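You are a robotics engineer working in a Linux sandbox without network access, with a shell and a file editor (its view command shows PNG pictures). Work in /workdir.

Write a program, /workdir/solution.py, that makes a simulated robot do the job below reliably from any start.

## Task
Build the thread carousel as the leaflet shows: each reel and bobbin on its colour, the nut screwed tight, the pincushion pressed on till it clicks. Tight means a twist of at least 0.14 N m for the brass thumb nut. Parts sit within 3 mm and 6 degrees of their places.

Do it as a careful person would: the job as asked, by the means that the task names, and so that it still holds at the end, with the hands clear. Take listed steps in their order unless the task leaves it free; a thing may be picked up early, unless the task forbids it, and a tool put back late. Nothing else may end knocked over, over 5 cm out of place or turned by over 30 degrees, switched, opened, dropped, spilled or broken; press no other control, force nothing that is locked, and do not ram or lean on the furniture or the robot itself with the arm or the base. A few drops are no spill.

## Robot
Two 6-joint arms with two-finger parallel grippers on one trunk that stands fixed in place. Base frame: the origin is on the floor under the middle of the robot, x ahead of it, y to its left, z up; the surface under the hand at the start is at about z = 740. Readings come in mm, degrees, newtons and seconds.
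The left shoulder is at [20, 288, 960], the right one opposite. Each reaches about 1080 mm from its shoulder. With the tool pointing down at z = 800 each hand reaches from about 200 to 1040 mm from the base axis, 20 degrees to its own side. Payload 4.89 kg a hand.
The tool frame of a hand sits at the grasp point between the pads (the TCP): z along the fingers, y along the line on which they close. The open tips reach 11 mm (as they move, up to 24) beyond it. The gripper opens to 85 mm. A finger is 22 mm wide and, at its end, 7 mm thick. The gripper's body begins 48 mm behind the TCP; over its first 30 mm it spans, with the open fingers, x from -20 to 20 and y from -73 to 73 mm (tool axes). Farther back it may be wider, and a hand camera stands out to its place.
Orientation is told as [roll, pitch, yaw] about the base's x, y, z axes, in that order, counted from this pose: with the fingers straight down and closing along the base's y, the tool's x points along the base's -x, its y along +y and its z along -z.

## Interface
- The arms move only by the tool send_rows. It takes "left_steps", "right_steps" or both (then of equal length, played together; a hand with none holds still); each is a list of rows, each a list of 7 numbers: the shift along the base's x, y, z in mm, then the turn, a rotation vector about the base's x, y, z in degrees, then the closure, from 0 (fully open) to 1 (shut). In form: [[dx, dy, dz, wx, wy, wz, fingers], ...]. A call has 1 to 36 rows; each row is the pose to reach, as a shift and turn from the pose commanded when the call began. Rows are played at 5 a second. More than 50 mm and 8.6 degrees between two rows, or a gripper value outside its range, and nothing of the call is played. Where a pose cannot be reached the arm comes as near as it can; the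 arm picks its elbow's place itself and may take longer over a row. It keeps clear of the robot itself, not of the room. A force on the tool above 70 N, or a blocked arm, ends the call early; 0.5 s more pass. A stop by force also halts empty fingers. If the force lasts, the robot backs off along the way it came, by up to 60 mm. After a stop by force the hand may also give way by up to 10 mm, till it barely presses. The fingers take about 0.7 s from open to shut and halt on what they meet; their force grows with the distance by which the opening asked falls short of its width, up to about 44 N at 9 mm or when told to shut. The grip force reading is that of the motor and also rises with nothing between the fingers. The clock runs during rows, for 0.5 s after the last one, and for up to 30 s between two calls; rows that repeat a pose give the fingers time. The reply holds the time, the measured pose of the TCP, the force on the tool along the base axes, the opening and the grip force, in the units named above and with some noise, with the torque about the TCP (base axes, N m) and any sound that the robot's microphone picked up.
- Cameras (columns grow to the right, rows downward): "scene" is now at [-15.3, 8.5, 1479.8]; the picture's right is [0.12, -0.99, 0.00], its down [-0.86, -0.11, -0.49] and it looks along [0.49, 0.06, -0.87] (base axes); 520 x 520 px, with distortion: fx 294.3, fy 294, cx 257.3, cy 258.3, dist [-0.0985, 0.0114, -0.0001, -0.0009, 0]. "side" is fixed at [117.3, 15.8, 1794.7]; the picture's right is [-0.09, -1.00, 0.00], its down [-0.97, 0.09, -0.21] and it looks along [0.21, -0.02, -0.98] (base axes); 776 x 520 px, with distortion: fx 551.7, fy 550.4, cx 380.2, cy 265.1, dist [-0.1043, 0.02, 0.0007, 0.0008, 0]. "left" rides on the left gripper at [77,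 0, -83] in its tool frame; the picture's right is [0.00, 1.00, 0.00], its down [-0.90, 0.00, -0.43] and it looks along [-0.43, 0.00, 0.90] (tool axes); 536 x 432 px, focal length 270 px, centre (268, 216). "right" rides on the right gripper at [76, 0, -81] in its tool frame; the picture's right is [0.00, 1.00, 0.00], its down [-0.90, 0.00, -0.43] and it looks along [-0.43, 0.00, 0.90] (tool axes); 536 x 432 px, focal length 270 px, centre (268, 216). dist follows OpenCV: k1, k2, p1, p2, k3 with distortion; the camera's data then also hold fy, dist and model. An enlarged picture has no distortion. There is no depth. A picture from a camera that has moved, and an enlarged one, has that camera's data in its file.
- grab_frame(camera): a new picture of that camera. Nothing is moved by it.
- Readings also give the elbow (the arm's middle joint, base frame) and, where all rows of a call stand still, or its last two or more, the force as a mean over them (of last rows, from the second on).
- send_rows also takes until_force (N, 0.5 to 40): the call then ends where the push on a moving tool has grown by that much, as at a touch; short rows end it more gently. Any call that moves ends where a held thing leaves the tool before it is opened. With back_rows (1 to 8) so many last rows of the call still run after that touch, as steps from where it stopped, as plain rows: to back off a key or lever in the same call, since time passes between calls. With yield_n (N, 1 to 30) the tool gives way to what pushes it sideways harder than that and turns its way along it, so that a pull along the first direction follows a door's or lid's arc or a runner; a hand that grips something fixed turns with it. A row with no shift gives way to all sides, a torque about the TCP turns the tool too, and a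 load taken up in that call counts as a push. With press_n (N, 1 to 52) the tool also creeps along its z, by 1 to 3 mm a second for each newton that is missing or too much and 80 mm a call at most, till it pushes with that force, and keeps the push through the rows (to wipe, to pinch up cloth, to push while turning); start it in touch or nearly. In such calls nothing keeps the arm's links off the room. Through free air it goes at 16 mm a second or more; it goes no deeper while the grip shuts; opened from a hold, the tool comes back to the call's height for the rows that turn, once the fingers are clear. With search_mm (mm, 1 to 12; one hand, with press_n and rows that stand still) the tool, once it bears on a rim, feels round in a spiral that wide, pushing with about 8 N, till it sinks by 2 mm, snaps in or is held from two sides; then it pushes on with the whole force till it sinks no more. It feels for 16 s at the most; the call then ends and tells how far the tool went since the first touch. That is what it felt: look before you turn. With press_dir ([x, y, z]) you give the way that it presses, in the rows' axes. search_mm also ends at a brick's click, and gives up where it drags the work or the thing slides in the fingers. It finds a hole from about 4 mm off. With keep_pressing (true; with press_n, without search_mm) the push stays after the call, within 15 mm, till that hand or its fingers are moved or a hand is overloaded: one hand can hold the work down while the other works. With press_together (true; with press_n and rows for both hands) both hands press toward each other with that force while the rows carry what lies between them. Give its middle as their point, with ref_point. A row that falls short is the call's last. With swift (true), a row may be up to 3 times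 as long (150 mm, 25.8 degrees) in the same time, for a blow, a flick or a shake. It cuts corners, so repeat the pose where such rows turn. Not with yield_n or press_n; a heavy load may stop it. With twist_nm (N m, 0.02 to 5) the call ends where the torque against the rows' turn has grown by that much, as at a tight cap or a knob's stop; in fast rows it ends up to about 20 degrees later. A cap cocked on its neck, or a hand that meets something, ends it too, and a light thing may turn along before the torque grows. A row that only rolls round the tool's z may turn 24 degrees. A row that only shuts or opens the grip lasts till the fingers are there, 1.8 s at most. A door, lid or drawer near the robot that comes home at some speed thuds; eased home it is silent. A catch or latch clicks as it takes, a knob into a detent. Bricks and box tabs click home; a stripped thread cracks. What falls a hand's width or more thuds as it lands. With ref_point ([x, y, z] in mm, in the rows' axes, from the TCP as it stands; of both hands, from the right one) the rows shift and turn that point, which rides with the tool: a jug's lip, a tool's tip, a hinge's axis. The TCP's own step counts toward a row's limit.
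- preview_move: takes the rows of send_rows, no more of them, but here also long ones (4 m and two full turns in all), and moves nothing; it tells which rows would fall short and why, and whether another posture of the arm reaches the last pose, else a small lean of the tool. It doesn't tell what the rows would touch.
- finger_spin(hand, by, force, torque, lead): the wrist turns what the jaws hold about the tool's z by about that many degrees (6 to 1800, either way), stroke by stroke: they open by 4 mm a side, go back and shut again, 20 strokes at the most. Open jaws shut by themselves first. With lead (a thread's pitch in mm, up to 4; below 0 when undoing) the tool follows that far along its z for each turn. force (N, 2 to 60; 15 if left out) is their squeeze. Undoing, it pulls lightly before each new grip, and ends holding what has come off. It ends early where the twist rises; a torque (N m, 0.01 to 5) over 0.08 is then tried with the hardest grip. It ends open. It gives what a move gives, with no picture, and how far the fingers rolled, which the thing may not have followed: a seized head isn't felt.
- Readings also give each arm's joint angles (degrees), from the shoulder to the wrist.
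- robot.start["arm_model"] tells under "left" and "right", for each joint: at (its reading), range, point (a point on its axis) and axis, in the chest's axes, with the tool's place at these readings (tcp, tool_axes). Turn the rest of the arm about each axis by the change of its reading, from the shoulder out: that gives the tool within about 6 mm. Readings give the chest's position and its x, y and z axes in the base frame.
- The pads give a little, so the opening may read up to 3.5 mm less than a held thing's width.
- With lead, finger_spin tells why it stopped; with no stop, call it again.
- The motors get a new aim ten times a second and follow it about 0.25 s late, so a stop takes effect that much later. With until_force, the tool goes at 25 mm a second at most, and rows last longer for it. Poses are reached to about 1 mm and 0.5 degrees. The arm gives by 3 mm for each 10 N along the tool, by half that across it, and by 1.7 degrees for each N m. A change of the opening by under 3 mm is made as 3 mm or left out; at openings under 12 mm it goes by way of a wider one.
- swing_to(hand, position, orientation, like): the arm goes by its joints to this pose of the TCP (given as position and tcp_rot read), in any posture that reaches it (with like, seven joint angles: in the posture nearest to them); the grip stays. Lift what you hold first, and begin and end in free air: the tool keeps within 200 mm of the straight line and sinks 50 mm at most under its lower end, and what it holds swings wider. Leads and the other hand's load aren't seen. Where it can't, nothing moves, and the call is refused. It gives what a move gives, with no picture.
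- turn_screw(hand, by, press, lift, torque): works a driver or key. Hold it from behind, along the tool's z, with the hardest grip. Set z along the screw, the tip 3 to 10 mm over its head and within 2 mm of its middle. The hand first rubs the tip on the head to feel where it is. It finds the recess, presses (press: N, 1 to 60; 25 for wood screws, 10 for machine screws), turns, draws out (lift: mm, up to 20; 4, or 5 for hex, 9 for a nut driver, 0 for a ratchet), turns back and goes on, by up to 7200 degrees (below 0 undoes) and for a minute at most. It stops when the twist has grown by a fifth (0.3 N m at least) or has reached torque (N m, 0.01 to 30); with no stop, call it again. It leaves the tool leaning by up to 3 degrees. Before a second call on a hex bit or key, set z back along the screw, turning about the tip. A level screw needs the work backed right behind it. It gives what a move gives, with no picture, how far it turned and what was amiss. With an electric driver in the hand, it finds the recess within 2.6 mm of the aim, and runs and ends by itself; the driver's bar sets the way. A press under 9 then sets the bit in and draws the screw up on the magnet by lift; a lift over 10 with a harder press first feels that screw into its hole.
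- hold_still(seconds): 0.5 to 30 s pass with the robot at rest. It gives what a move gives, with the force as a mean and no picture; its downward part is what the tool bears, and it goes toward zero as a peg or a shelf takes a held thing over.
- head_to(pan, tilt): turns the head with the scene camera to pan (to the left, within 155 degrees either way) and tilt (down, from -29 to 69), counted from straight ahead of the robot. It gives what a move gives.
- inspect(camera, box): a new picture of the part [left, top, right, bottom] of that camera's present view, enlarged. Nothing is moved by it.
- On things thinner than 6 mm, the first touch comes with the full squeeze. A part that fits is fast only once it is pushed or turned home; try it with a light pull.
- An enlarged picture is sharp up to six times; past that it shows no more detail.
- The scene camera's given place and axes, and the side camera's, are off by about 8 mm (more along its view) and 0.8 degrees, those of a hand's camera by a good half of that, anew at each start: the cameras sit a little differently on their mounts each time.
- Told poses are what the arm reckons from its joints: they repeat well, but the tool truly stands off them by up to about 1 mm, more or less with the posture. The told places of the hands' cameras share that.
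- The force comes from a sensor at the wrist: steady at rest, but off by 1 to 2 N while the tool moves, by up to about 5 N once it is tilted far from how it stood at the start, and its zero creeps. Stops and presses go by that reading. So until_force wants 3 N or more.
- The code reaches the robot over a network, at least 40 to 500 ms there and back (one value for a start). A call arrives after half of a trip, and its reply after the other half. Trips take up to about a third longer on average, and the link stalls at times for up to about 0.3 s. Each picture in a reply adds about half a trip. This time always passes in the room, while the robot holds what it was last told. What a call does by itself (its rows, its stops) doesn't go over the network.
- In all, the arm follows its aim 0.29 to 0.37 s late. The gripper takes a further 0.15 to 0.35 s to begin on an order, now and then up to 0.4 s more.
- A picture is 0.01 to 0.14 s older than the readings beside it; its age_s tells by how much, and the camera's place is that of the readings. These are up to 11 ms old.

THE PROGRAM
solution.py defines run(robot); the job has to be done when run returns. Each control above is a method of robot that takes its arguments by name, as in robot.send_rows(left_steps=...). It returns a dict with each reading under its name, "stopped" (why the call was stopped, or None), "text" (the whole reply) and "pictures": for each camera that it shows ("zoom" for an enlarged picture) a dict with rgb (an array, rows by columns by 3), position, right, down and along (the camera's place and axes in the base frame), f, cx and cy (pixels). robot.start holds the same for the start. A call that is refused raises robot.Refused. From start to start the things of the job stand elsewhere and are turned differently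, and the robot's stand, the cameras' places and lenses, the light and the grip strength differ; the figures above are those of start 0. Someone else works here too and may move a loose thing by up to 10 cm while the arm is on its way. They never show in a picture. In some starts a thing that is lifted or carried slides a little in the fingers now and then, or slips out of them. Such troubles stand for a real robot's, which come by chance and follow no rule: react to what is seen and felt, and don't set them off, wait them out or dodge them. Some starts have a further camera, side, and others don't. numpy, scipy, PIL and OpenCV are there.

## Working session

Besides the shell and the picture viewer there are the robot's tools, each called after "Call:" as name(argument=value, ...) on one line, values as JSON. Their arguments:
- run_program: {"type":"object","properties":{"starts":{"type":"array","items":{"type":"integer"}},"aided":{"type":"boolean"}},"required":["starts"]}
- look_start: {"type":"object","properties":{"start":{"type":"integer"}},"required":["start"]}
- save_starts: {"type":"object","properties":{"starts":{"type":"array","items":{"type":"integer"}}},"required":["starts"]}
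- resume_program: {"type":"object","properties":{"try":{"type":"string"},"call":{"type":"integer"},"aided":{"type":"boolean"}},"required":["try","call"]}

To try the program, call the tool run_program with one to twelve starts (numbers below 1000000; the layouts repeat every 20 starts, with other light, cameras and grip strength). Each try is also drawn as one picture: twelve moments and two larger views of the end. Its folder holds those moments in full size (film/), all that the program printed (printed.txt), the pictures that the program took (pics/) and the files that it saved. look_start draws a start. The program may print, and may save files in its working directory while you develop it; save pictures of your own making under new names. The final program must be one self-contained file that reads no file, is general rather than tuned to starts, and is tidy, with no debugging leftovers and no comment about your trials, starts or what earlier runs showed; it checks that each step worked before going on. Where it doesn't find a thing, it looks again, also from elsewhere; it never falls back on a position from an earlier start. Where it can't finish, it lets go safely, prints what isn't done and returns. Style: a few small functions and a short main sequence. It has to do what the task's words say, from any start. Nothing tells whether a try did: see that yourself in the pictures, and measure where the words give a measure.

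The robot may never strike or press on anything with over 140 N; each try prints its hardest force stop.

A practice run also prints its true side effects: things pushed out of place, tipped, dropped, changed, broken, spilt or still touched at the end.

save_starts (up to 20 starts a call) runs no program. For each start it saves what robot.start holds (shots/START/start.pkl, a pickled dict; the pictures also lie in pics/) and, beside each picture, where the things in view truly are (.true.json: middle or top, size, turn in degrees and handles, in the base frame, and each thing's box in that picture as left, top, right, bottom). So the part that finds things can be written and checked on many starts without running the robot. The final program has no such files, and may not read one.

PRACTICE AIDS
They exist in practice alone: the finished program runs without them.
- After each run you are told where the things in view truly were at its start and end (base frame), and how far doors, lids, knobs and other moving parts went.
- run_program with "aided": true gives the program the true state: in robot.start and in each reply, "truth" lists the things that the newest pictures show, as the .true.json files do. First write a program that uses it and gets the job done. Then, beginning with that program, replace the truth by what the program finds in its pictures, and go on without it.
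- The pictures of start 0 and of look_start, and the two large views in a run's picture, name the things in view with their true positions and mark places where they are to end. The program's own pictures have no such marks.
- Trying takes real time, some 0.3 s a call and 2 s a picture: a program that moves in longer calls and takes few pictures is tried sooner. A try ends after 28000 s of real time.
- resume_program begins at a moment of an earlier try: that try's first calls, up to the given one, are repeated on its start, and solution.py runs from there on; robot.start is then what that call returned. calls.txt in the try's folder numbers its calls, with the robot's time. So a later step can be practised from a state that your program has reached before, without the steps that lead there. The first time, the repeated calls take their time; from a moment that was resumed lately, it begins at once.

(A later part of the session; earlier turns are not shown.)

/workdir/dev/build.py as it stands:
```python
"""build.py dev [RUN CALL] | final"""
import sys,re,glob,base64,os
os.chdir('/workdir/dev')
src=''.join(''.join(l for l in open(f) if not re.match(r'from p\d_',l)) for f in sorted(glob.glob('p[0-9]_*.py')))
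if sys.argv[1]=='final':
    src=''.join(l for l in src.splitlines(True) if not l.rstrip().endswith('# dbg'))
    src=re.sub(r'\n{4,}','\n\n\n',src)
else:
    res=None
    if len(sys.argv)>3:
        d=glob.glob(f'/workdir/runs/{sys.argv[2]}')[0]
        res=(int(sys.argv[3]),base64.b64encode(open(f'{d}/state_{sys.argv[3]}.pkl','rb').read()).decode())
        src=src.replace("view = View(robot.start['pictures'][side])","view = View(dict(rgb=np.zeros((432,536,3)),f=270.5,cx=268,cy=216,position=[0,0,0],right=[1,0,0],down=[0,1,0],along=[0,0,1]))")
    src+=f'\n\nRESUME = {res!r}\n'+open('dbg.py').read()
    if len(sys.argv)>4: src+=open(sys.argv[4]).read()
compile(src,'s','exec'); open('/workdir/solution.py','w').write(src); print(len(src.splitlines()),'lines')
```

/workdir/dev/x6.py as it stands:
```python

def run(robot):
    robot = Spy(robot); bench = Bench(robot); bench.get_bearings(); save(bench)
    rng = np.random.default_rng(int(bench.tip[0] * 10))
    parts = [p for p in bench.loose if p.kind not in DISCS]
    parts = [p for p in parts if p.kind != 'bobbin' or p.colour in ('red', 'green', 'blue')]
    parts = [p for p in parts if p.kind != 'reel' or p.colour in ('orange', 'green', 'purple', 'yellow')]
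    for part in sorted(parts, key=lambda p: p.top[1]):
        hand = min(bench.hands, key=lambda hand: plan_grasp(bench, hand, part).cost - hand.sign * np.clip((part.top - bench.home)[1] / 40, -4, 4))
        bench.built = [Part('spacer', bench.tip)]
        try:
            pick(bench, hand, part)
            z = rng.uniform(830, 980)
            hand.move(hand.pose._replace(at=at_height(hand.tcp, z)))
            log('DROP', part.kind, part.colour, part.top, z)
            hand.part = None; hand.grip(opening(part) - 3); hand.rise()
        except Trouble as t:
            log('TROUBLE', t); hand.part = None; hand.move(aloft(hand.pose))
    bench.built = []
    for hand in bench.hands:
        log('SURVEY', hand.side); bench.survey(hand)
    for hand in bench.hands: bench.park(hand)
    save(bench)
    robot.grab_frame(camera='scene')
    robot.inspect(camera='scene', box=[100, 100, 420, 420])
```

Call:
run_program(starts=[1,2,6,7], aided=true)

```text
start 1: the program crashed; ended at 97 s after 50 calls; force stops 0; side effects: none; picture: runs/022_start1/film.png
truly, at the start (base frame, mm): carousel foot middle [402.0, 58.0, 826.0], turned -93.0 degrees; white bearing ring middle [324.0, 241.0, 750.0], turned -177.0 degrees; large turntable middle [470.0, 382.0, 763.0], turned -90.0 degrees; long brown spacer middle [529.0, 222.0, 765.0], turned 52.0 degrees; white bearing ring middle [365.0, 300.0, 750.0], turned -111.0 degrees; small turntable middle [324.0, 411.0, 758.0], turned -174.0 degrees; black collar middle [439.0, 252.0, 751.0], turned -90.0 degrees; red cotton reel middle [564.0, -104.0, 759.0], turned 114.0 degrees; red plastic bobbin middle [297.0, -224.0, 751.0], turned 174.0 degrees; orange cotton reel middle [422.0, -87.0, 764.0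], turned -90.0 degrees; orange plastic bobbin middle [334.0, -134.0, 751.0], turned -75.0 degrees; yellow cotton reel middle [495.0, -212.0, 764.0], turned 50.0 degrees; yellow plastic bobbin middle [292.0, -262.0, 751.0], turned -4.0 degrees; green cotton reel middle [422.0, -153.0, 764.0], turned -90.0 degrees; green plastic bobbin middle [245.0, -75.0, 751.0], turned 61.0 degrees; blue cotton reel middle [486.0, -153.0, 764.0], turned -90.0 degrees
truly, at the end (base frame, mm): carousel foot middle [402.0, 58.0, 826.0], turned -93.0 degrees; white bearing ring middle [324.0, 241.0, 750.0], turned -177.0 degrees; large turntable middle [470.0, 382.0, 763.0], turned -90.0 degrees; long brown spacer middle [529.0, 222.0, 765.0], turned 52.0 degrees; white bearing ring middle [365.0, 300.0, 750.0], turned -111.0 degrees; small turntable middle [324.0, 411.0, 758.0], turned -174.0 degrees; black collar middle [439.0, 252.0, 751.0], turned -90.0 degrees; red cotton reel middle [564.0, -104.0, 759.0], turned 114.0 degrees; red plastic bobbin middle [297.0, -224.0, 751.0], turned 174.0 degrees; orange cotton reel middle [422.0, -87.0, 764.0], turned -90.0 degrees; orange plastic bobbin middle [334.0, -134.0, 751.0], turned -75.0 degrees; yellow cotton reel middle [495.0, -212.0, 764.0], turned 50.0 degrees; yellow plastic bobbin middle [292.0, -262.0, 751.0], turned -4.0 degrees; green cotton reel middle [422.0, -153.0, 764.0], turned -90.0 degrees; green plastic bobbin middle [245.0, -75.0, 751.0], turned 61.0 degrees; blue cotton reel middle [486.0, -153.0, 764.0], turned -90.0 degrees
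Traceback (most recent call last):
  File "solution.py", line 1414, in run
    hand = min(bench.hands, key=lambda hand: plan_grasp(bench, hand, part).cost - hand.sign * np.clip((part.top - bench.home)[1] / 40, -4, 4))
  File "solution.py", line 1414, in <lambda>
    hand = min(bench.hands, key=lambda hand: plan_grasp(bench, hand, part).cost - hand.sign * np.clip((part.top - bench.home)[1] / 40, -4, 4))
                                             ~~~~~~~~~~^^^^^^^^^^^^^^^^^^^
  File "solution.py", line 986, in plan_grasp
    cost += min(plan_fitting(bench, hand, held).cost, 70)
                ~~~~~~~~~~~~^^^^^^^^^^^^^^^^^^^
  File "solution.py", line 969, in plan_fitting
    seat = part.placing(bench.seat(part), yaw)
                        ~~~~~~~~~~^^^^^^
  File "solution.py", line 787, in seat
    return self.turntable().patch(part.colour)
           ^^^^^^^^^^^^^^^^^^^^^^
AttributeError: 'NoneType' object has no attribute 'patch'

start 2: the program crashed; ended at 50 s after 23 calls; force stops 0; side effects: none; picture: runs/022_start2/film.png
truly, at the start (base frame, mm): carousel foot middle [407.0, 31.0, 826.0], turned 57.0 degrees; white bearing ring middle [244.0, 215.0, 750.0], turned 14.0 degrees; large turntable middle [451.0, 327.0, 763.0], turned -90.0 degrees; long brown spacer middle [530.0, 219.0, 765.0], turned 5.0 degrees; white bearing ring middle [351.0, 222.0, 750.0], turned -93.0 degrees; small turntable middle [295.0, 327.0, 758.0], turned -90.0 degrees; black collar middle [362.0, 166.0, 751.0], turned -53.0 degrees; red cotton reel middle [561.0, -193.0, 759.0], turned -20.0 degrees; red plastic bobbin middle [267.0, -272.0, 751.0], turned 14.0 degrees; orange cotton reel middle [355.0, -287.0, 764.0], turned 96.0 degrees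; orange plastic bobbin middle [309.0, -379.0, 746.0], turned -111.0 degrees; yellow cotton reel middle [479.0, -334.0, 764.0], turned -108.0 degrees; yellow plastic bobbin middle [327.0, -212.0, 751.0], turned 160.0 degrees; green cotton reel middle [445.0, -184.0, 764.0], turned 85.0 degrees; green plastic bobbin middle [376.0, -147.0, 751.0], turned -93.0 degrees; blue cotton reel middle [573.0, -282.0, 759.0], turned 83.0 degrees
truly, at the end (base frame, mm): carousel foot middle [407.0, 31.0, 826.0], turned 57.0 degrees; white bearing ring middle [244.0, 215.0, 750.0], turned 14.0 degrees; large turntable middle [451.0, 327.0, 763.0], turned -90.0 degrees; long brown spacer middle [530.0, 219.0, 765.0], turned 5.0 degrees; white bearing ring middle [351.0, 222.0, 750.0], turned -93.0 degrees; small turntable middle [295.0, 327.0, 758.0], turned -90.0 degrees; black collar middle [362.0, 166.0, 751.0], turned -53.0 degrees; red cotton reel middle [561.0, -193.0, 759.0], turned -20.0 degrees; red plastic bobbin middle [267.0, -272.0, 751.0], turned 14.0 degrees; orange cotton reel middle [355.0, -287.0, 764.0], turned 96.0 degrees; orange plastic bobbin middle [309.0, -379.0, 746.0], turned -111.0 degrees; yellow cotton reel middle [479.0, -334.0, 764.0], turned -108.0 degrees; yellow plastic bobbin middle [327.0, -212.0, 751.0], turned 160.0 degrees; green cotton reel middle [445.0, -184.0, 764.0], turned 85.0 degrees; green plastic bobbin middle [376.0, -147.0, 751.0], turned -93.0 degrees; blue cotton reel middle [573.0, -282.0, 759.0], turned 83.0 degrees
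Traceback (most recent call last):
  File "solution.py", line 1414, in run
    hand = min(bench.hands, key=lambda hand: plan_grasp(bench, hand, part).cost - hand.sign * np.clip((part.top - bench.home)[1] / 40, -4, 4))
  File "solution.py", line 1414, in <lambda>
    hand = min(bench.hands, key=lambda hand: plan_grasp(bench, hand, part).cost - hand.sign * np.clip((part.top - bench.home)[1] / 40, -4, 4))
                                             ~~~~~~~~~~^^^^^^^^^^^^^^^^^^^
  File "solution.py", line 986, in plan_grasp
    cost += min(plan_fitting(bench, hand, held).cost, 70)
                ~~~~~~~~~~~~^^^^^^^^^^^^^^^^^^^
  File "solution.py", line 969, in plan_fitting
    seat = part.placing(bench.seat(part), yaw)
                        ~~~~~~~~~~^^^^^^
  File "solution.py", line 787, in seat
    return self.turntable().patch(part.colour)
           ^^^^^^^^^^^^^^^^^^^^^^
AttributeError: 'NoneType' object has no attribute 'patch'

start 6: the program crashed; ended at 47 s after 23 calls; force stops 0; side effects: none; picture: runs/022_start6/film.png
truly, at the start (base frame, mm): carousel foot middle [666.0, 139.0, 826.0], turned 7.0 degrees; white bearing ring middle [527.0, 297.0, 750.0], turned -90.0 degrees; large turntable middle [701.0, 427.0, 763.0], turned -90.0 degrees; long brown spacer middle [833.0, 267.0, 760.0], turned -92.0 degrees; white bearing ring middle [599.0, 297.0, 750.0], turned -90.0 degrees; small turntable middle [545.0, 427.0, 758.0], turned -90.0 degrees; black collar middle [846.0, 361.0, 746.0], turned -2.0 degrees; red cotton reel middle [736.0, -37.0, 764.0], turned -90.0 degrees; red plastic bobbin middle [500.0, -299.0, 746.0], turned 30.0 degrees; orange cotton reel middle [566.0, -73.0, 764.0], turned 78.0 degrees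; orange plastic bobbin middle [751.0, -245.0, 751.0], turned 69.0 degrees; yellow cotton reel middle [697.0, -237.0, 764.0], turned 167.0 degrees; yellow plastic bobbin middle [498.0, -225.0, 751.0], turned 152.0 degrees; green cotton reel middle [500.0, -140.0, 764.0], turned 105.0 degrees; green plastic bobbin middle [624.0, -103.0, 751.0], turned 136.0 degrees; blue cotton reel middle [725.0, -110.0, 764.0], turned 158.0 degrees
truly, at the end (base frame, mm): carousel foot middle [666.0, 139.0, 826.0], turned 7.0 degrees; white bearing ring middle [527.0, 297.0, 750.0], turned -90.0 degrees; large turntable middle [701.0, 427.0, 763.0], turned -90.0 degrees; long brown spacer middle [833.0, 267.0, 760.0], turned -92.0 degrees; white bearing ring middle [599.0, 297.0, 750.0], turned -90.0 degrees; small turntable middle [545.0, 427.0, 758.0], turned -90.0 degrees; black collar middle [846.0, 361.0, 746.0], turned -2.0 degrees; red cotton reel middle [736.0, -37.0, 764.0], turned -90.0 degrees; red plastic bobbin middle [500.0, -299.0, 746.0], turned 30.0 degrees; orange cotton reel middle [566.0, -73.0, 764.0], turned 78.0 degrees; orange plastic bobbin middle [751.0, -245.0, 751.0], turned 69.0 degrees; yellow cotton reel middle [697.0, -237.0, 764.0], turned 167.0 degrees; yellow plastic bobbin middle [498.0, -225.0, 751.0], turned 152.0 degrees; green cotton reel middle [500.0, -140.0, 764.0], turned 105.0 degrees; green plastic bobbin middle [624.0, -103.0, 751.0], turned 136.0 degrees; blue cotton reel middle [725.0, -110.0, 764.0], turned 158.0 degrees
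Traceback (most recent call last):
  File "solution.py", line 1414, in run
    hand = min(bench.hands, key=lambda hand: plan_grasp(bench, hand, part).cost - hand.sign * np.clip((part.top - bench.home)[1] / 40, -4, 4))
  File "solution.py", line 1414, in <lambda>
    hand = min(bench.hands, key=lambda hand: plan_grasp(bench, hand, part).cost - hand.sign * np.clip((part.top - bench.home)[1] / 40, -4, 4))
                                             ~~~~~~~~~~^^^^^^^^^^^^^^^^^^^
  File "solution.py", line 986, in plan_grasp
    cost += min(plan_fitting(bench, hand, held).cost, 70)
                ~~~~~~~~~~~~^^^^^^^^^^^^^^^^^^^
  File "solution.py", line 969, in plan_fitting
    seat = part.placing(bench.seat(part), yaw)
                        ~~~~~~~~~~^^^^^^
  File "solution.py", line 787, in seat
    return self.turntable().patch(part.colour)
           ^^^^^^^^^^^^^^^^^^^^^^
AttributeError: 'NoneType' object has no attribute 'patch'

start 7: the program crashed; ended at 45 s after 23 calls; force stops 0; side effects: none; picture: runs/022_start7/film.png
truly, at the start (base frame, mm): carousel foot middle [518.0, 139.0, 826.0], turned -88.0 degrees; white bearing ring middle [366.0, 347.0, 750.0], turned -47.0 degrees; large turntable middle [546.0, 429.0, 763.0], turned -93.0 degrees; long brown spacer middle [616.0, 275.0, 765.0], turned 25.0 degrees; white bearing ring middle [683.0, 417.0, 745.0], turned -26.0 degrees; small turntable middle [390.0, 435.0, 758.0], turned -93.0 degrees; black collar middle [447.0, 320.0, 751.0], turned -49.0 degrees; red cotton reel middle [657.0, -70.0, 759.0], turned 98.0 degrees; red plastic bobbin middle [467.0, -23.0, 751.0], turned -14.0 degrees; orange cotton reel middle [522.0, -37.0, 764.0], turned -90.0 degrees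; orange plastic bobbin middle [425.0, -32.0, 751.0], turned 74.0 degrees; yellow cotton reel middle [575.0, -194.0, 764.0], turned -139.0 degrees; yellow plastic bobbin middle [373.0, -198.0, 751.0], turned -93.0 degrees; green cotton reel middle [526.0, -121.0, 764.0], turned 73.0 degrees; green plastic bobbin middle [455.0, -70.0, 751.0], turned 103.0 degrees; blue cotton reel middle [587.0, -68.0, 764.0], turned 0.0 degrees
truly, at the end (base frame, mm): carousel foot middle [518.0, 139.0, 826.0], turned -88.0 degrees; white bearing ring middle [366.0, 347.0, 750.0], turned -47.0 degrees; large turntable middle [546.0, 429.0, 763.0], turned -93.0 degrees; long brown spacer middle [616.0, 275.0, 765.0], turned 25.0 degrees; white bearing ring middle [683.0, 417.0, 745.0], turned -26.0 degrees; small turntable middle [390.0, 435.0, 758.0], turned -93.0 degrees; black collar middle [447.0, 320.0, 751.0], turned -49.0 degrees; red cotton reel middle [657.0, -70.0, 759.0], turned 98.0 degrees; red plastic bobbin middle [467.0, -23.0, 751.0], turned -14.0 degrees; orange cotton reel middle [522.0, -37.0, 764.0], turned -90.0 degrees; orange plastic bobbin middle [425.0, -32.0, 751.0], turned 74.0 degrees; yellow cotton reel middle [575.0, -194.0, 764.0], turned -139.0 degrees; yellow plastic bobbin middle [373.0, -198.0, 751.0], turned -93.0 degrees; green cotton reel middle [526.0, -121.0, 764.0], turned 73.0 degrees; green plastic bobbin middle [455.0, -70.0, 751.0], turned 103.0 degrees; blue cotton reel middle [587.0, -68.0, 764.0], turned 0.0 degrees
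Traceback (most recent call last):
  File "solution.py", line 1414, in run
    hand = min(bench.hands, key=lambda hand: plan_grasp(bench, hand, part).cost - hand.sign * np.clip((part.top - bench.home)[1] / 40, -4, 4))
  File "solution.py", line 1414, in <lambda>
    hand = min(bench.hands, key=lambda hand: plan_grasp(bench, hand, part).cost - hand.sign * np.clip((part.top - bench.home)[1] / 40, -4, 4))
                                             ~~~~~~~~~~^^^^^^^^^^^^^^^^^^^
  File "solution.py", line 986, in plan_grasp
    cost += min(plan_fitting(bench, hand, held).cost, 70)
                ~~~~~~~~~~~~^^^^^^^^^^^^^^^^^^^
  File "solution.py", line 969, in plan_fitting
    seat = part.placing(bench.seat(part), yaw)
                        ~~~~~~~~~~^^^^^^
  File "solution.py", line 787, in seat
    return self.turntable().patch(part.colour)
           ^^^^^^^^^^^^^^^^^^^^^^
AttributeError: 'NoneType' object has no attribute 'patch'
```

```bash
cd /workdir/dev; sed -i 's/^def run(robot):/def plan_fitting(*a): return Plan(0, [1])\ndef run(robot):/' x6.py; python3 build.py dev; cat x6.py >> ../solution.py
```

```text
1405 lines
```

Call:
run_program(starts=[1,2,6,7], aided=true)

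```text
start 1: the program ran to its end; ended at 367 s after 214 calls; force stops 0; side effects: none; picture: runs/023_start1/film.png
truly, at the start (base frame, mm): carousel foot middle [402.0, 58.0, 826.0], turned -93.0 degrees; white bearing ring middle [324.0, 241.0, 750.0], turned -177.0 degrees; large turntable middle [470.0, 382.0, 763.0], turned -90.0 degrees; long brown spacer middle [529.0, 222.0, 765.0], turned 52.0 degrees; white bearing ring middle [365.0, 300.0, 750.0], turned -111.0 degrees; small turntable middle [324.0, 411.0, 758.0], turned -174.0 degrees; black collar middle [439.0, 252.0, 751.0], turned -90.0 degrees; red cotton reel middle [564.0, -104.0, 759.0], turned 114.0 degrees; red plastic bobbin middle [297.0, -224.0, 751.0], turned 174.0 degrees; orange cotton reel middle [422.0, -87.0, 764.0], turned -90.0 degrees; orange plastic bobbin middle [334.0, -134.0, 751.0], turned -75.0 degrees; yellow cotton reel middle [495.0, -212.0, 764.0], turned 50.0 degrees; yellow plastic bobbin middle [292.0, -262.0, 751.0], turned -4.0 degrees; green cotton reel middle [422.0, -153.0, 764.0], turned -90.0 degrees; green plastic bobbin middle [245.0, -75.0, 751.0], turned 61.0 degrees; blue cotton reel middle [486.0, -153.0, 764.0], turned -90.0 degrees
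truly, at the end (base frame, mm): carousel foot middle [402.0, 58.0, 826.0], turned -93.0 degrees; white bearing ring middle [323.0, 241.0, 750.0], turned 179.0 degrees; large turntable middle [470.0, 382.0, 763.0], turned -90.0 degrees; long brown spacer middle [528.0, 222.0, 765.0], turned 50.0 degrees; white bearing ring middle [364.0, 300.0, 750.0], turned -109.0 degrees; small turntable middle [324.0, 411.0, 758.0], turned -174.0 degrees; black collar middle [439.0, 251.0, 751.0], turned -90.0 degrees; red cotton reel middle [564.0, -104.0, 759.0], turned 114.0 degrees; red plastic bobbin middle [298.0, -223.0, 751.0], turned 163.0 degrees; orange cotton reel middle [422.0, -87.0, 764.0], turned -90.0 degrees; orange plastic bobbin middle [334.0, -134.0, 751.0], turned -75.0 degrees; yellow cotton reel middle [496.0, -212.0, 764.0], turned 50.0 degrees; yellow plastic bobbin middle [292.0, -262.0, 751.0], turned -4.0 degrees; green cotton reel middle [423.0, -153.0, 764.0], turned -90.0 degrees; green plastic bobbin middle [249.0, -85.0, 751.0], turned 48.0 degrees; blue cotton reel middle [486.0, -153.0, 764.0], turned -90.0 degrees

start 2: the program ran to its end; ended at 363 s after 214 calls; force stops 0; side effects: none; picture: runs/023_start2/film.png
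truly, at the start (base frame, mm): carousel foot middle [407.0, 31.0, 826.0], turned 57.0 degrees; white bearing ring middle [244.0, 215.0, 750.0], turned 14.0 degrees; large turntable middle [451.0, 327.0, 763.0], turned -90.0 degrees; long brown spacer middle [530.0, 219.0, 765.0], turned 5.0 degrees; white bearing ring middle [351.0, 222.0, 750.0], turned -93.0 degrees; small turntable middle [295.0, 327.0, 758.0], turned -90.0 degrees; black collar middle [362.0, 166.0, 751.0], turned -53.0 degrees; red cotton reel middle [561.0, -193.0, 759.0], turned -20.0 degrees; red plastic bobbin middle [267.0, -272.0, 751.0], turned 14.0 degrees; orange cotton reel middle [355.0, -287.0, 764.0], turned 96.0 degrees; orange plastic bobbin middle [309.0, -379.0, 746.0], turned -111.0 degrees; yellow cotton reel middle [479.0, -334.0, 764.0], turned -108.0 degrees; yellow plastic bobbin middle [327.0, -212.0, 751.0], turned 160.0 degrees; green cotton reel middle [445.0, -184.0, 764.0], turned 85.0 degrees; green plastic bobbin middle [376.0, -147.0, 751.0], turned -93.0 degrees; blue cotton reel middle [573.0, -282.0, 759.0], turned 83.0 degrees
truly, at the end (base frame, mm): carousel foot middle [407.0, 31.0, 826.0], turned 57.0 degrees; white bearing ring middle [246.0, 213.0, 760.0], turned 115.0 degrees; large turntable middle [451.0, 327.0, 763.0], turned -90.0 degrees; long brown spacer middle [529.0, 219.0, 765.0], turned -3.0 degrees; white bearing ring middle [350.0, 222.0, 750.0], turned -88.0 degrees; small turntable middle [295.0, 327.0, 758.0], turned -90.0 degrees; black collar middle [362.0, 168.0, 751.0], turned -57.0 degrees; red cotton reel middle [561.0, -193.0, 759.0], turned -20.0 degrees; red plastic bobbin middle [266.0, -272.0, 751.0], turned 3.0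 degrees; orange cotton reel middle [354.0, -287.0, 764.0], turned 109.0 degrees; orange plastic bobbin middle [309.0, -379.0, 746.0], turned -111.0 degrees; yellow cotton reel middle [480.0, -334.0, 764.0], turned -98.0 degrees; yellow plastic bobbin middle [327.0, -212.0, 751.0], turned 160.0 degrees; green cotton reel middle [445.0, -184.0, 764.0], turned 85.0 degrees; green plastic bobbin middle [376.0, -147.0, 751.0], turned -99.0 degrees; blue cotton reel middle [573.0, -282.0, 759.0], turned 83.0 degrees

start 6: the program ran to its end; ended at 364 s after 215 calls; force stops 0; side effects: none; picture: runs/023_start6/film.png
truly, at the start (base frame, mm): carousel foot middle [666.0, 139.0, 826.0], turned 7.0 degrees; white bearing ring middle [527.0, 297.0, 750.0], turned -90.0 degrees; large turntable middle [701.0, 427.0, 763.0], turned -90.0 degrees; long brown spacer middle [833.0, 267.0, 760.0], turned -92.0 degrees; white bearing ring middle [599.0, 297.0, 750.0], turned -90.0 degrees; small turntable middle [545.0, 427.0, 758.0], turned -90.0 degrees; black collar middle [846.0, 361.0, 746.0], turned -2.0 degrees; red cotton reel middle [736.0, -37.0, 764.0], turned -90.0 degrees; red plastic bobbin middle [500.0, -299.0, 746.0], turned 30.0 degrees; orange cotton reel middle [566.0, -73.0, 764.0], turned 78.0 degrees; orange plastic bobbin middle [751.0, -245.0, 751.0], turned 69.0 degrees; yellow cotton reel middle [697.0, -237.0, 764.0], turned 167.0 degrees; yellow plastic bobbin middle [498.0, -225.0, 751.0], turned 152.0 degrees; green cotton reel middle [500.0, -140.0, 764.0], turned 105.0 degrees; green plastic bobbin middle [624.0, -103.0, 751.0], turned 136.0 degrees; blue cotton reel middle [725.0, -110.0, 764.0], turned 158.0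 degrees
truly, at the end (base frame, mm): carousel foot middle [666.0, 139.0, 826.0], turned 7.0 degrees; white bearing ring middle [528.0, 293.0, 750.0], turned -90.0 degrees; large turntable middle [701.0, 427.0, 763.0], turned -90.0 degrees; long brown spacer middle [832.0, 263.0, 751.0], turned -79.0 degrees; white bearing ring middle [599.0, 297.0, 750.0], turned -93.0 degrees; small turntable middle [545.0, 427.0, 758.0], turned -90.0 degrees; black collar middle [860.0, 393.0, 746.0], turned -48.0 degrees; red cotton reel middle [736.0, -37.0, 764.0], turned -90.0 degrees; red plastic bobbin middle [514.0, -291.0, 750.0], turned 120.0 degrees; orange cotton reel middle [567.0, -73.0, 764.0], turned 70.0 degrees; orange plastic bobbin middle [751.0, -245.0, 751.0], turned 69.0 degrees; yellow cotton reel middle [697.0, -237.0, 764.0], turned 161.0 degrees; yellow plastic bobbin middle [498.0, -225.0, 751.0], turned 152.0 degrees; green cotton reel middle [533.0, -140.0, 760.0], turned 91.0 degrees; green plastic bobbin middle [624.0, -103.0, 751.0], turned 136.0 degrees; blue cotton reel middle [725.0, -110.0, 764.0], turned 158.0 degrees

start 7: the program ran to its end; ended at 293 s after 188 calls; force stops 0; side effects: none; picture: runs/023_start7/film.png
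truly, at the start (base frame, mm): carousel foot middle [518.0, 139.0, 826.0], turned -88.0 degrees; white bearing ring middle [366.0, 347.0, 750.0], turned -47.0 degrees; large turntable middle [546.0, 429.0, 763.0], turned -93.0 degrees; long brown spacer middle [616.0, 275.0, 765.0], turned 25.0 degrees; white bearing ring middle [683.0, 417.0, 745.0], turned -26.0 degrees; small turntable middle [390.0, 435.0, 758.0], turned -93.0 degrees; black collar middle [447.0, 320.0, 751.0], turned -49.0 degrees; red cotton reel middle [657.0, -70.0, 759.0], turned 98.0 degrees; red plastic bobbin middle [467.0, -23.0, 751.0], turned -14.0 degrees; orange cotton reel middle [522.0, -37.0, 764.0], turned -90.0 degrees; orange plastic bobbin middle [425.0, -32.0, 751.0], turned 74.0 degrees; yellow cotton reel middle [575.0, -194.0, 764.0], turned -139.0 degrees; yellow plastic bobbin middle [373.0, -198.0, 751.0], turned -93.0 degrees; green cotton reel middle [526.0, -121.0, 764.0], turned 73.0 degrees; green plastic bobbin middle [455.0, -70.0, 751.0], turned 103.0 degrees; blue cotton reel middle [587.0, -68.0, 764.0], turned 0.0 degrees
truly, at the end (base frame, mm): carousel foot middle [518.0, 139.0, 826.0], turned -88.0 degrees; white bearing ring middle [366.0, 347.0, 750.0], turned -40.0 degrees; large turntable middle [546.0, 429.0, 763.0], turned -93.0 degrees; long brown spacer middle [615.0, 276.0, 765.0], turned 39.0 degrees; white bearing ring middle [681.0, 417.0, 745.0], turned -35.0 degrees; small turntable middle [390.0, 435.0, 758.0], turned -93.0 degrees; black collar middle [447.0, 320.0, 751.0], turned -45.0 degrees; red cotton reel middle [657.0, -70.0, 759.0], turned 98.0 degrees; red plastic bobbin middle [475.0, -31.0, 751.0], turned -19.0 degrees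; orange cotton reel middle [521.0, -37.0, 764.0], turned -90.0 degrees; orange plastic bobbin middle [425.0, -32.0, 751.0], turned 74.0 degrees; yellow cotton reel middle [575.0, -194.0, 764.0], turned -133.0 degrees; yellow plastic bobbin middle [373.0, -198.0, 751.0], turned -93.0 degrees; green cotton reel middle [526.0, -121.0, 764.0], turned 73.0 degrees; green plastic bobbin middle [454.0, -70.0, 751.0], turned 107.0 degrees; blue cotton reel middle [587.0, -68.0, 764.0], turned 0.0 degrees
```

```bash
cd /workdir/dev; for s in 1 2 6 7; do echo == $s; grep -E "DROP|TROUBLE|thud" ../runs/023_start$s/log.txt | cut -c1-140; awk '/SURVEY/,0' ../runs/023_start$s/log.txt | grep -E "part |pic|SURVEY|SAVE" | cut -c1-110 ; done | head -150; ls ../runs/023_start6/pics | tail -3
```

```text
== 1
  72.4 DROP nut None [ 281.12 -327.43  755.26] 943.96
  73.9 TEXT 36 send_rows ['heard: thud']
  92.8 DROP pincushion None [ 378.32 -273.65  774.02] 932.26
  94.3 TEXT 49 send_rows ['heard: thud']
 112.5 DROP bobbin red [ 297.35 -223.94  758.33] 966.52
 114.0 TEXT 62 send_rows ['heard: thud']
 132.2 DROP reel purple [ 391.33 -215.01  784.42] 972.42
 133.7 TEXT 75 send_rows ['heard: thud']
 152.4 DROP reel yellow [ 495.35 -211.83  784.86] 885.1
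 175.2 DROP bobbin blue [ 245.23 -203.21  758.25] 951.81
 176.6 TEXT 101 send_rows ['heard: thud']
 196.2 DROP reel green [ 422.35 -152.6   784.37] 832.04
 217.1 DROP reel orange [422.45 -86.7  784.62] 906.84
 219.3 TEXT 127 send_rows ['heard: thud']
 237.4 DROP bobbin green [244.66 -74.65 758.8 ] 883.87
 262.4 DROP spacer None [529.13 221.94 784.37] 871.67
 283.9 DROP ring None [323.99 241.14 754.6 ] 870.91
 285.3 TEXT 167 send_rows ['heard: thud']
 304.1 DROP collar None [439.26 252.22 756.36] 892.86
 305.6 TEXT 180 send_rows ['heard: thud']
 323.9 DROP ring None [364.36 300.62 754.81] 881.46
 325.4 TEXT 193 send_rows ['heard: thud']
 327.1 SURVEY left
 330.0    pic 196
 333.6    pic 198
 337.2    pic 200
 340.8    pic 202
 340.8    part large turntable None [470.12 381.63 772.55] 0 0 179.5 [2.03 0.71]
 340.8    part small turntable None [324.43 410.84 770.71] 0 0 95.5 [2.36 0.67]
 340.8    part ring None [364.31 300.37 754.69] 45 0.1 0.0 [  2.82   4.   184.03]
 340.8    part ring None [322.92 241.09 754.46] 50 0.08 0.0 [  2.7    4.   210.32]
 340.8    part collar None [438.54 251.48 756.15] 25 0.05 0.0 [ 2.38  4.   58.96]
 340.8    part spacer None [527.94 222.1  784.31] 25 0.36 0.0 [  2.36   4.   112.59]
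 340.8 SURVEY right
 349.2    pic 205
 352.8    pic 207
 356.4    pic 209
 360.0    pic 211
 360.0    part reel purple [ 390.71 -213.66  784.22] -71 0.32 0.0 [  2.91   4.   144.52]
 360.0    part bobbin purple [ 364.72 -345.69  752.74] -83 0.36 0.0 [  2.85   4.   175.27]
 360.0    part pincushion None [ 377.23 -272.85  773.47] 0 0.57 0.0 [  2.85   4.   161.89]
 360.0    part reel green [ 422.66 -152.64  784.5 ] 123 0.39 0.0 [  2.83   4.   154.81]
 360.0    part nut None [ 276.61 -324.68  754.87] 43 0.59 0.0 [  2.74   4.   200.26]
 360.0    part reel blue [ 485.7  -152.32  784.5 ] -138 0.46 0.0 [  2.69   4.   173.92]
 360.0    part bobbin red [ 298.3  -222.51  757.96] -1 0.66 0.0 [  2.68   4.   242.93]
 360.0    part bobbin orange [ 334.22 -133.42  758.51] 25 0.63 0.0 [  2.62   4.   239.47]
 360.0    part reel red [ 563.83 -103.48  779.76] 1 0.62 0.0 [  2.58   4.   196.58]
 360.0    part bobbin yellow [ 292.38 -261.21  757.93] 45 0.61 0.0 [  2.47   4.   244.97]
 360.0    part reel yellow [ 495.43 -211.    784.44] 47 0.66 0.0 [  2.36   4.   239.01]
 360.0    part reel orange [421.83 -86.78 784.63] 24 0.59 0.0 [  2.24   4.   228.32]
 360.0    part bobbin green [249.26 -85.13 758.45] 128 0.45 0.0 [  1.79   3.   189.38]
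 360.0    part bobbin blue [ 245.9  -204.72  757.94] -139 0.52 0.0 [  1.74   3.   238.76]
 365.9 SAVE 212
== 2
  71.3 DROP reel purple [ 396.55 -377.77  778.76] 857.78
  91.5 DROP reel yellow [ 479.02 -333.97  783.57] 916.1
  92.9 TEXT 49 send_rows ['heard: thud']
 112.4 DROP nut None [ 310.11 -319.79  759.63] 893.48
 114.2 TEXT 62 send_rows ['heard: thud']
 133.4 DROP reel orange [ 354.89 -287.07  783.56] 936.15
 134.8 TEXT 75 send_rows ['heard: thud']
 153.1 DROP bobbin red [ 267.39 -271.98  757.58] 921.21
 154.6 TEXT 88 send_rows ['heard: thud']
 173.8 DROP pincushion None [ 485.98 -250.09  773.94] 881.97
 175.2 TEXT 101 send_rows ['heard: thud']
 194.1 DROP bobbin blue [ 245.3  -213.    757.43] 930.57
 195.6 TEXT 114 send_rows ['heard: thud']
 214.5 DROP reel green [ 445.17 -183.77  783.36] 960.21
 215.9 TEXT 127 send_rows ['heard: thud']
 233.1 DROP bobbin green [ 375.46 -147.06  757.77] 950.24
 234.6 TEXT 140 send_rows ['heard: thud']
 258.5 DROP collar None [361.47 166.31 756.83] 875.22
 260.3 TEXT 154 send_rows ['heard: thud']
 280.7 DROP ring None [243.59 215.04 754.81] 928.34
 282.2 TEXT 167 send_rows ['heard: thud']
 301.4 DROP spacer None [529.6  218.81 784.67] 841.58
 320.9 DROP ring None [350.98 222.03 754.88] 944.11
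 322.4 TEXT 193 send_rows ['heard: thud']
 323.6 SURVEY left
 325.2    pic 196
 328.9    pic 198
 332.4    pic 200
 336.1    pic 202
 336.1    part large turntable None [450.44 326.31 773.09] 0 0 179.5 [2.04 0.68]
 336.1    part small turntable None [294.88 326.85 771.04] 0 0 180.5 [2.41 0.6 ]
 336.1    part ring None [349.93 221.61 755.2 ] 42 0.13 0.0 [  2.74   4.   200.87]
 336.1    part spacer None [528.37 218.47 785.  ] 24 0.39 0.0 [  2.49   4.   112.97]
 336.1    part collar None [361.66 168.14 757.41] 63 0.08 0.0 [ 2.06  4.   73.02]
 336.1 SURVEY right
 345.1    pic 205
 348.7    pic 207
 352.4    pic 209
 355.9    pic 211
 355.9    part reel green [ 445.09 -184.31  783.22] 122 0.4 0.0 [  2.8    4.   144.09]
 355.9    part pincushion None [ 486.61 -251.59  773.47] 1 0.55 0.0 [  2.79   4.   144.05]
 355.9    part nut None [ 310.37 -319.45  758.91] 43 0.55 0.0 [  2.71   4.   145.18]
 355.9    part reel red [ 560.53 -192.95  778.48] 1 0.62 0.0 [  2.71   4.   180.89]
 355.9    part bobbin green [ 376.06 -147.14  757.12] 128 0.46 0.0 [  2.64   4.   171.99]
 355.9    part reel orange [ 354.12 -286.88  783.23] 26 0.57 0.0 [  2.55   4.   195.89]
 355.9    part bobbin orange [ 309.71 -379.37  752.01] 25 0.63 0.0 [  2.53   4.   201.95]
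 355.9    part reel blue [ 572.12 -281.79  778.51] -141 0.46 0.0 [  2.46   4.   148.27]
 355.9    part bobbin yellow [ 327.26 -212.05  757.16] 49 0.7 0.0 [  2.46   4.   210.12]
 355.9    part reel yellow [ 479.4  -334.22  783.34] 48 0.63 0.0 [  2.34   4.   210.49]
 355.9    part bobbin red [ 266.78 -271.88  756.79] 0 0.67 0.0 [  1.97   3.   203.2 ]
 355.9    part bobbin purple [ 260.44 -339.06  756.82] -74 0.37 0.0 [  1.91   3.   152.12]
 361.9 SAVE 212
== 6
  69.7 DROP bobbin red [ 499.76 -298.94  752.86] 843.67
  91.5 DROP reel yellow [ 697.02 -236.88  783.94] 877.93
 112.4 DROP pincushion None [ 640.02 -216.9   773.98] 849.69
 132.6 DROP nut None [ 574.5  -207.65  759.66] 925.41
 134.1 TEXT 75 send_rows ['heard: thud']
 152.9 DROP reel purple [ 734.99 -187.57  783.93] 852.84
 173.0 DROP reel green [ 499.92 -139.75  783.64] 935.37
 174.8 TEXT 101 send_rows ['heard: thud']
 193.4 DROP bobbin green [ 624.41 -102.9   757.47] 893.66
 195.2 TEXT 114 send_rows ['heard: thud']
 213.0 DROP reel orange [566.29 -72.74 783.69] 905.3
 214.4 TEXT 127 send_rows ['heard: thud']
 231.7 DROP bobbin blue [497.38 -23.7  757.3 ] 922.19
 233.1 TEXT 140 send_rows ['heard: thud']
 258.4 DROP spacer None [833.96 267.1  780.89] 907.02
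 259.8 TEXT 154 send_rows ['heard: thud']
 277.9 DROP ring None [527.55 296.92 755.53] 933.69
 279.7 TEXT 167 send_rows ['heard: thud']
 297.4 DROP ring None [599.64 296.94 755.66] 967.91
 299.2 TEXT 180 send_rows ['heard: thud']
 322.2 DROP collar None [847.39 361.1  752.97] 923.48
 323.6 TEXT 194 send_rows ['heard: thud']
 325.1 SURVEY left
 327.3    pic 197
 330.8    pic 199
 334.4    pic 201
 337.9    pic 203
 337.9    part large turntable None [701.84 427.86 773.8 ] 0 0 180.0 [1.9  0.63]
 337.9    part small turntable None [546.27 427.46 771.92] 0 0 180.0 [2.04 0.51]
 337.9    part ring None [600.15 297.64 755.62] 32 0.1 0.0 [  2.79   4.   208.31]
 337.9    part collar None [859.82 393.69 752.69] 110 0.13 0.0 [ 2.46  4.   60.08]
 337.9    part ring None [529.63 293.47 755.52] 34 0.11 0.0 [  2.12   3.   212.23]
 337.9    part reel green [831.95 395.69 786.23] 130 0.19 0.0 [  1.01   2.   115.42]
 337.9 SURVEY right
 347.0    pic 206
 350.6    pic 208
 354.1    pic 210
 357.8    pic 212
 357.8    part pincushion None [ 639.92 -215.93  774.43] 0 0.57 0.0 [  2.9    4.   167.72]
 357.8    part bobbin purple [ 614.58 -297.22  753.06] -79 0.39 0.0 [  2.83   4.   171.52]
 357.8    part reel blue [ 724.76 -109.48  784.44] -136 0.46 0.0 [  2.82   4.   157.99]
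 357.8    part reel purple [ 733.38 -187.15  784.34] -73 0.37 0.0 [  2.76   4.   136.98]
251_scene.png
252_zoom.json
252_zoom.png
```

```bash
cd /workdir/dev; python3 build.py dev; timeout 500 python3 plan20.py | tail -25
```

```text
1405 lines
['black collar', 'blue cotton reel', 'carousel foot', 'green cotton reel', 'green plastic bobbin', 'large turntable', 'long brown spacer', 'orange cotton reel', 'orange plastic bobbin', 'red cotton reel', 'red plastic bobbin', 'small turntable', 'white bearing ring', 'yellow cotton reel', 'yellow plastic bobbin']
0 [396. 100.] l52 l52 r r r r r ? l l l20 r r20 r r20 ? ? l-20(14) ? ? left 19
1 [402.  58.] l52 l52 r r r r r ? l l l20 r r r20 r ? ? l ? ? left 14
2 [407.  31.] l52 l52 r r r r r ? l l l20 r20 r20 r r ? ? l ? ? left 13
3 [457. 138.] l52 l52 r r r r r ? l l-20 l r20 r r r ? ? l ? ? left 16
4 [468. 127.] l52 l52 r r r r r ? l l l r r r r ? ? l ? ? left 16
5 [667. 131.] l52 l52 r r r r r ? l l l r r r r ? ? l ? ? left 16
6 [666. 139.] l52 l52 r r20 r r r ? l l l r r r r ? ? l-20(11) ? ? left 15
7 [518. 139.] l52 l52 r r r r r ? l l l r r r r ? ? l ? ? left 16
8 [446. -11.] l52 l52 r r r r r ? l l l r r20 r r ? ? l-20(11) ? ? right 16
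9 [395. 124.] l52 l52 r r r r r ? l l l20 r r20 r r ? ? l ? ? left 17
10 [775. 127.] l52 l52 L20 L r-20 r r20 ? l l l r20 r20 r20 r ? ? l ? ? left 10
11 [512. -20.] l52 l52 r r r r r ? l l l r r r r ? ? l ? ? right 17
12 [449. 121.] l52 l52 r r r r r ? l-20 l l20 r r r r ? ? l ? ? left 16
13 [566. 125.] l52 l52 r r r r r ? l l l r r r r ? ? l ? ? left 16
14 [564. 137.] l52 l52 r r r r r ? l l l r r r r ? ? l ? ? left 16
15 [410.  98.] l52 l52 r r r r r ? l l l20 r r r r ? ? l ? ? left 17
16 [444. 134.] l52 l52 r r r r r ? l l l r r r r20 ? ? l ? ? left 16
17 [449.   9.] l52 l52 r r r r r ? l l-20(13) l r r20 r r ? ? l ? ? left 15
18 [410.  30.] l52 l52 r r r r r ? l l l20 r r r r ? ? l-20 ? ? left 16
19 [542. 123.] l52 l52 r r r r r ? l l l r r r r ? ? l ? ? left 15
```

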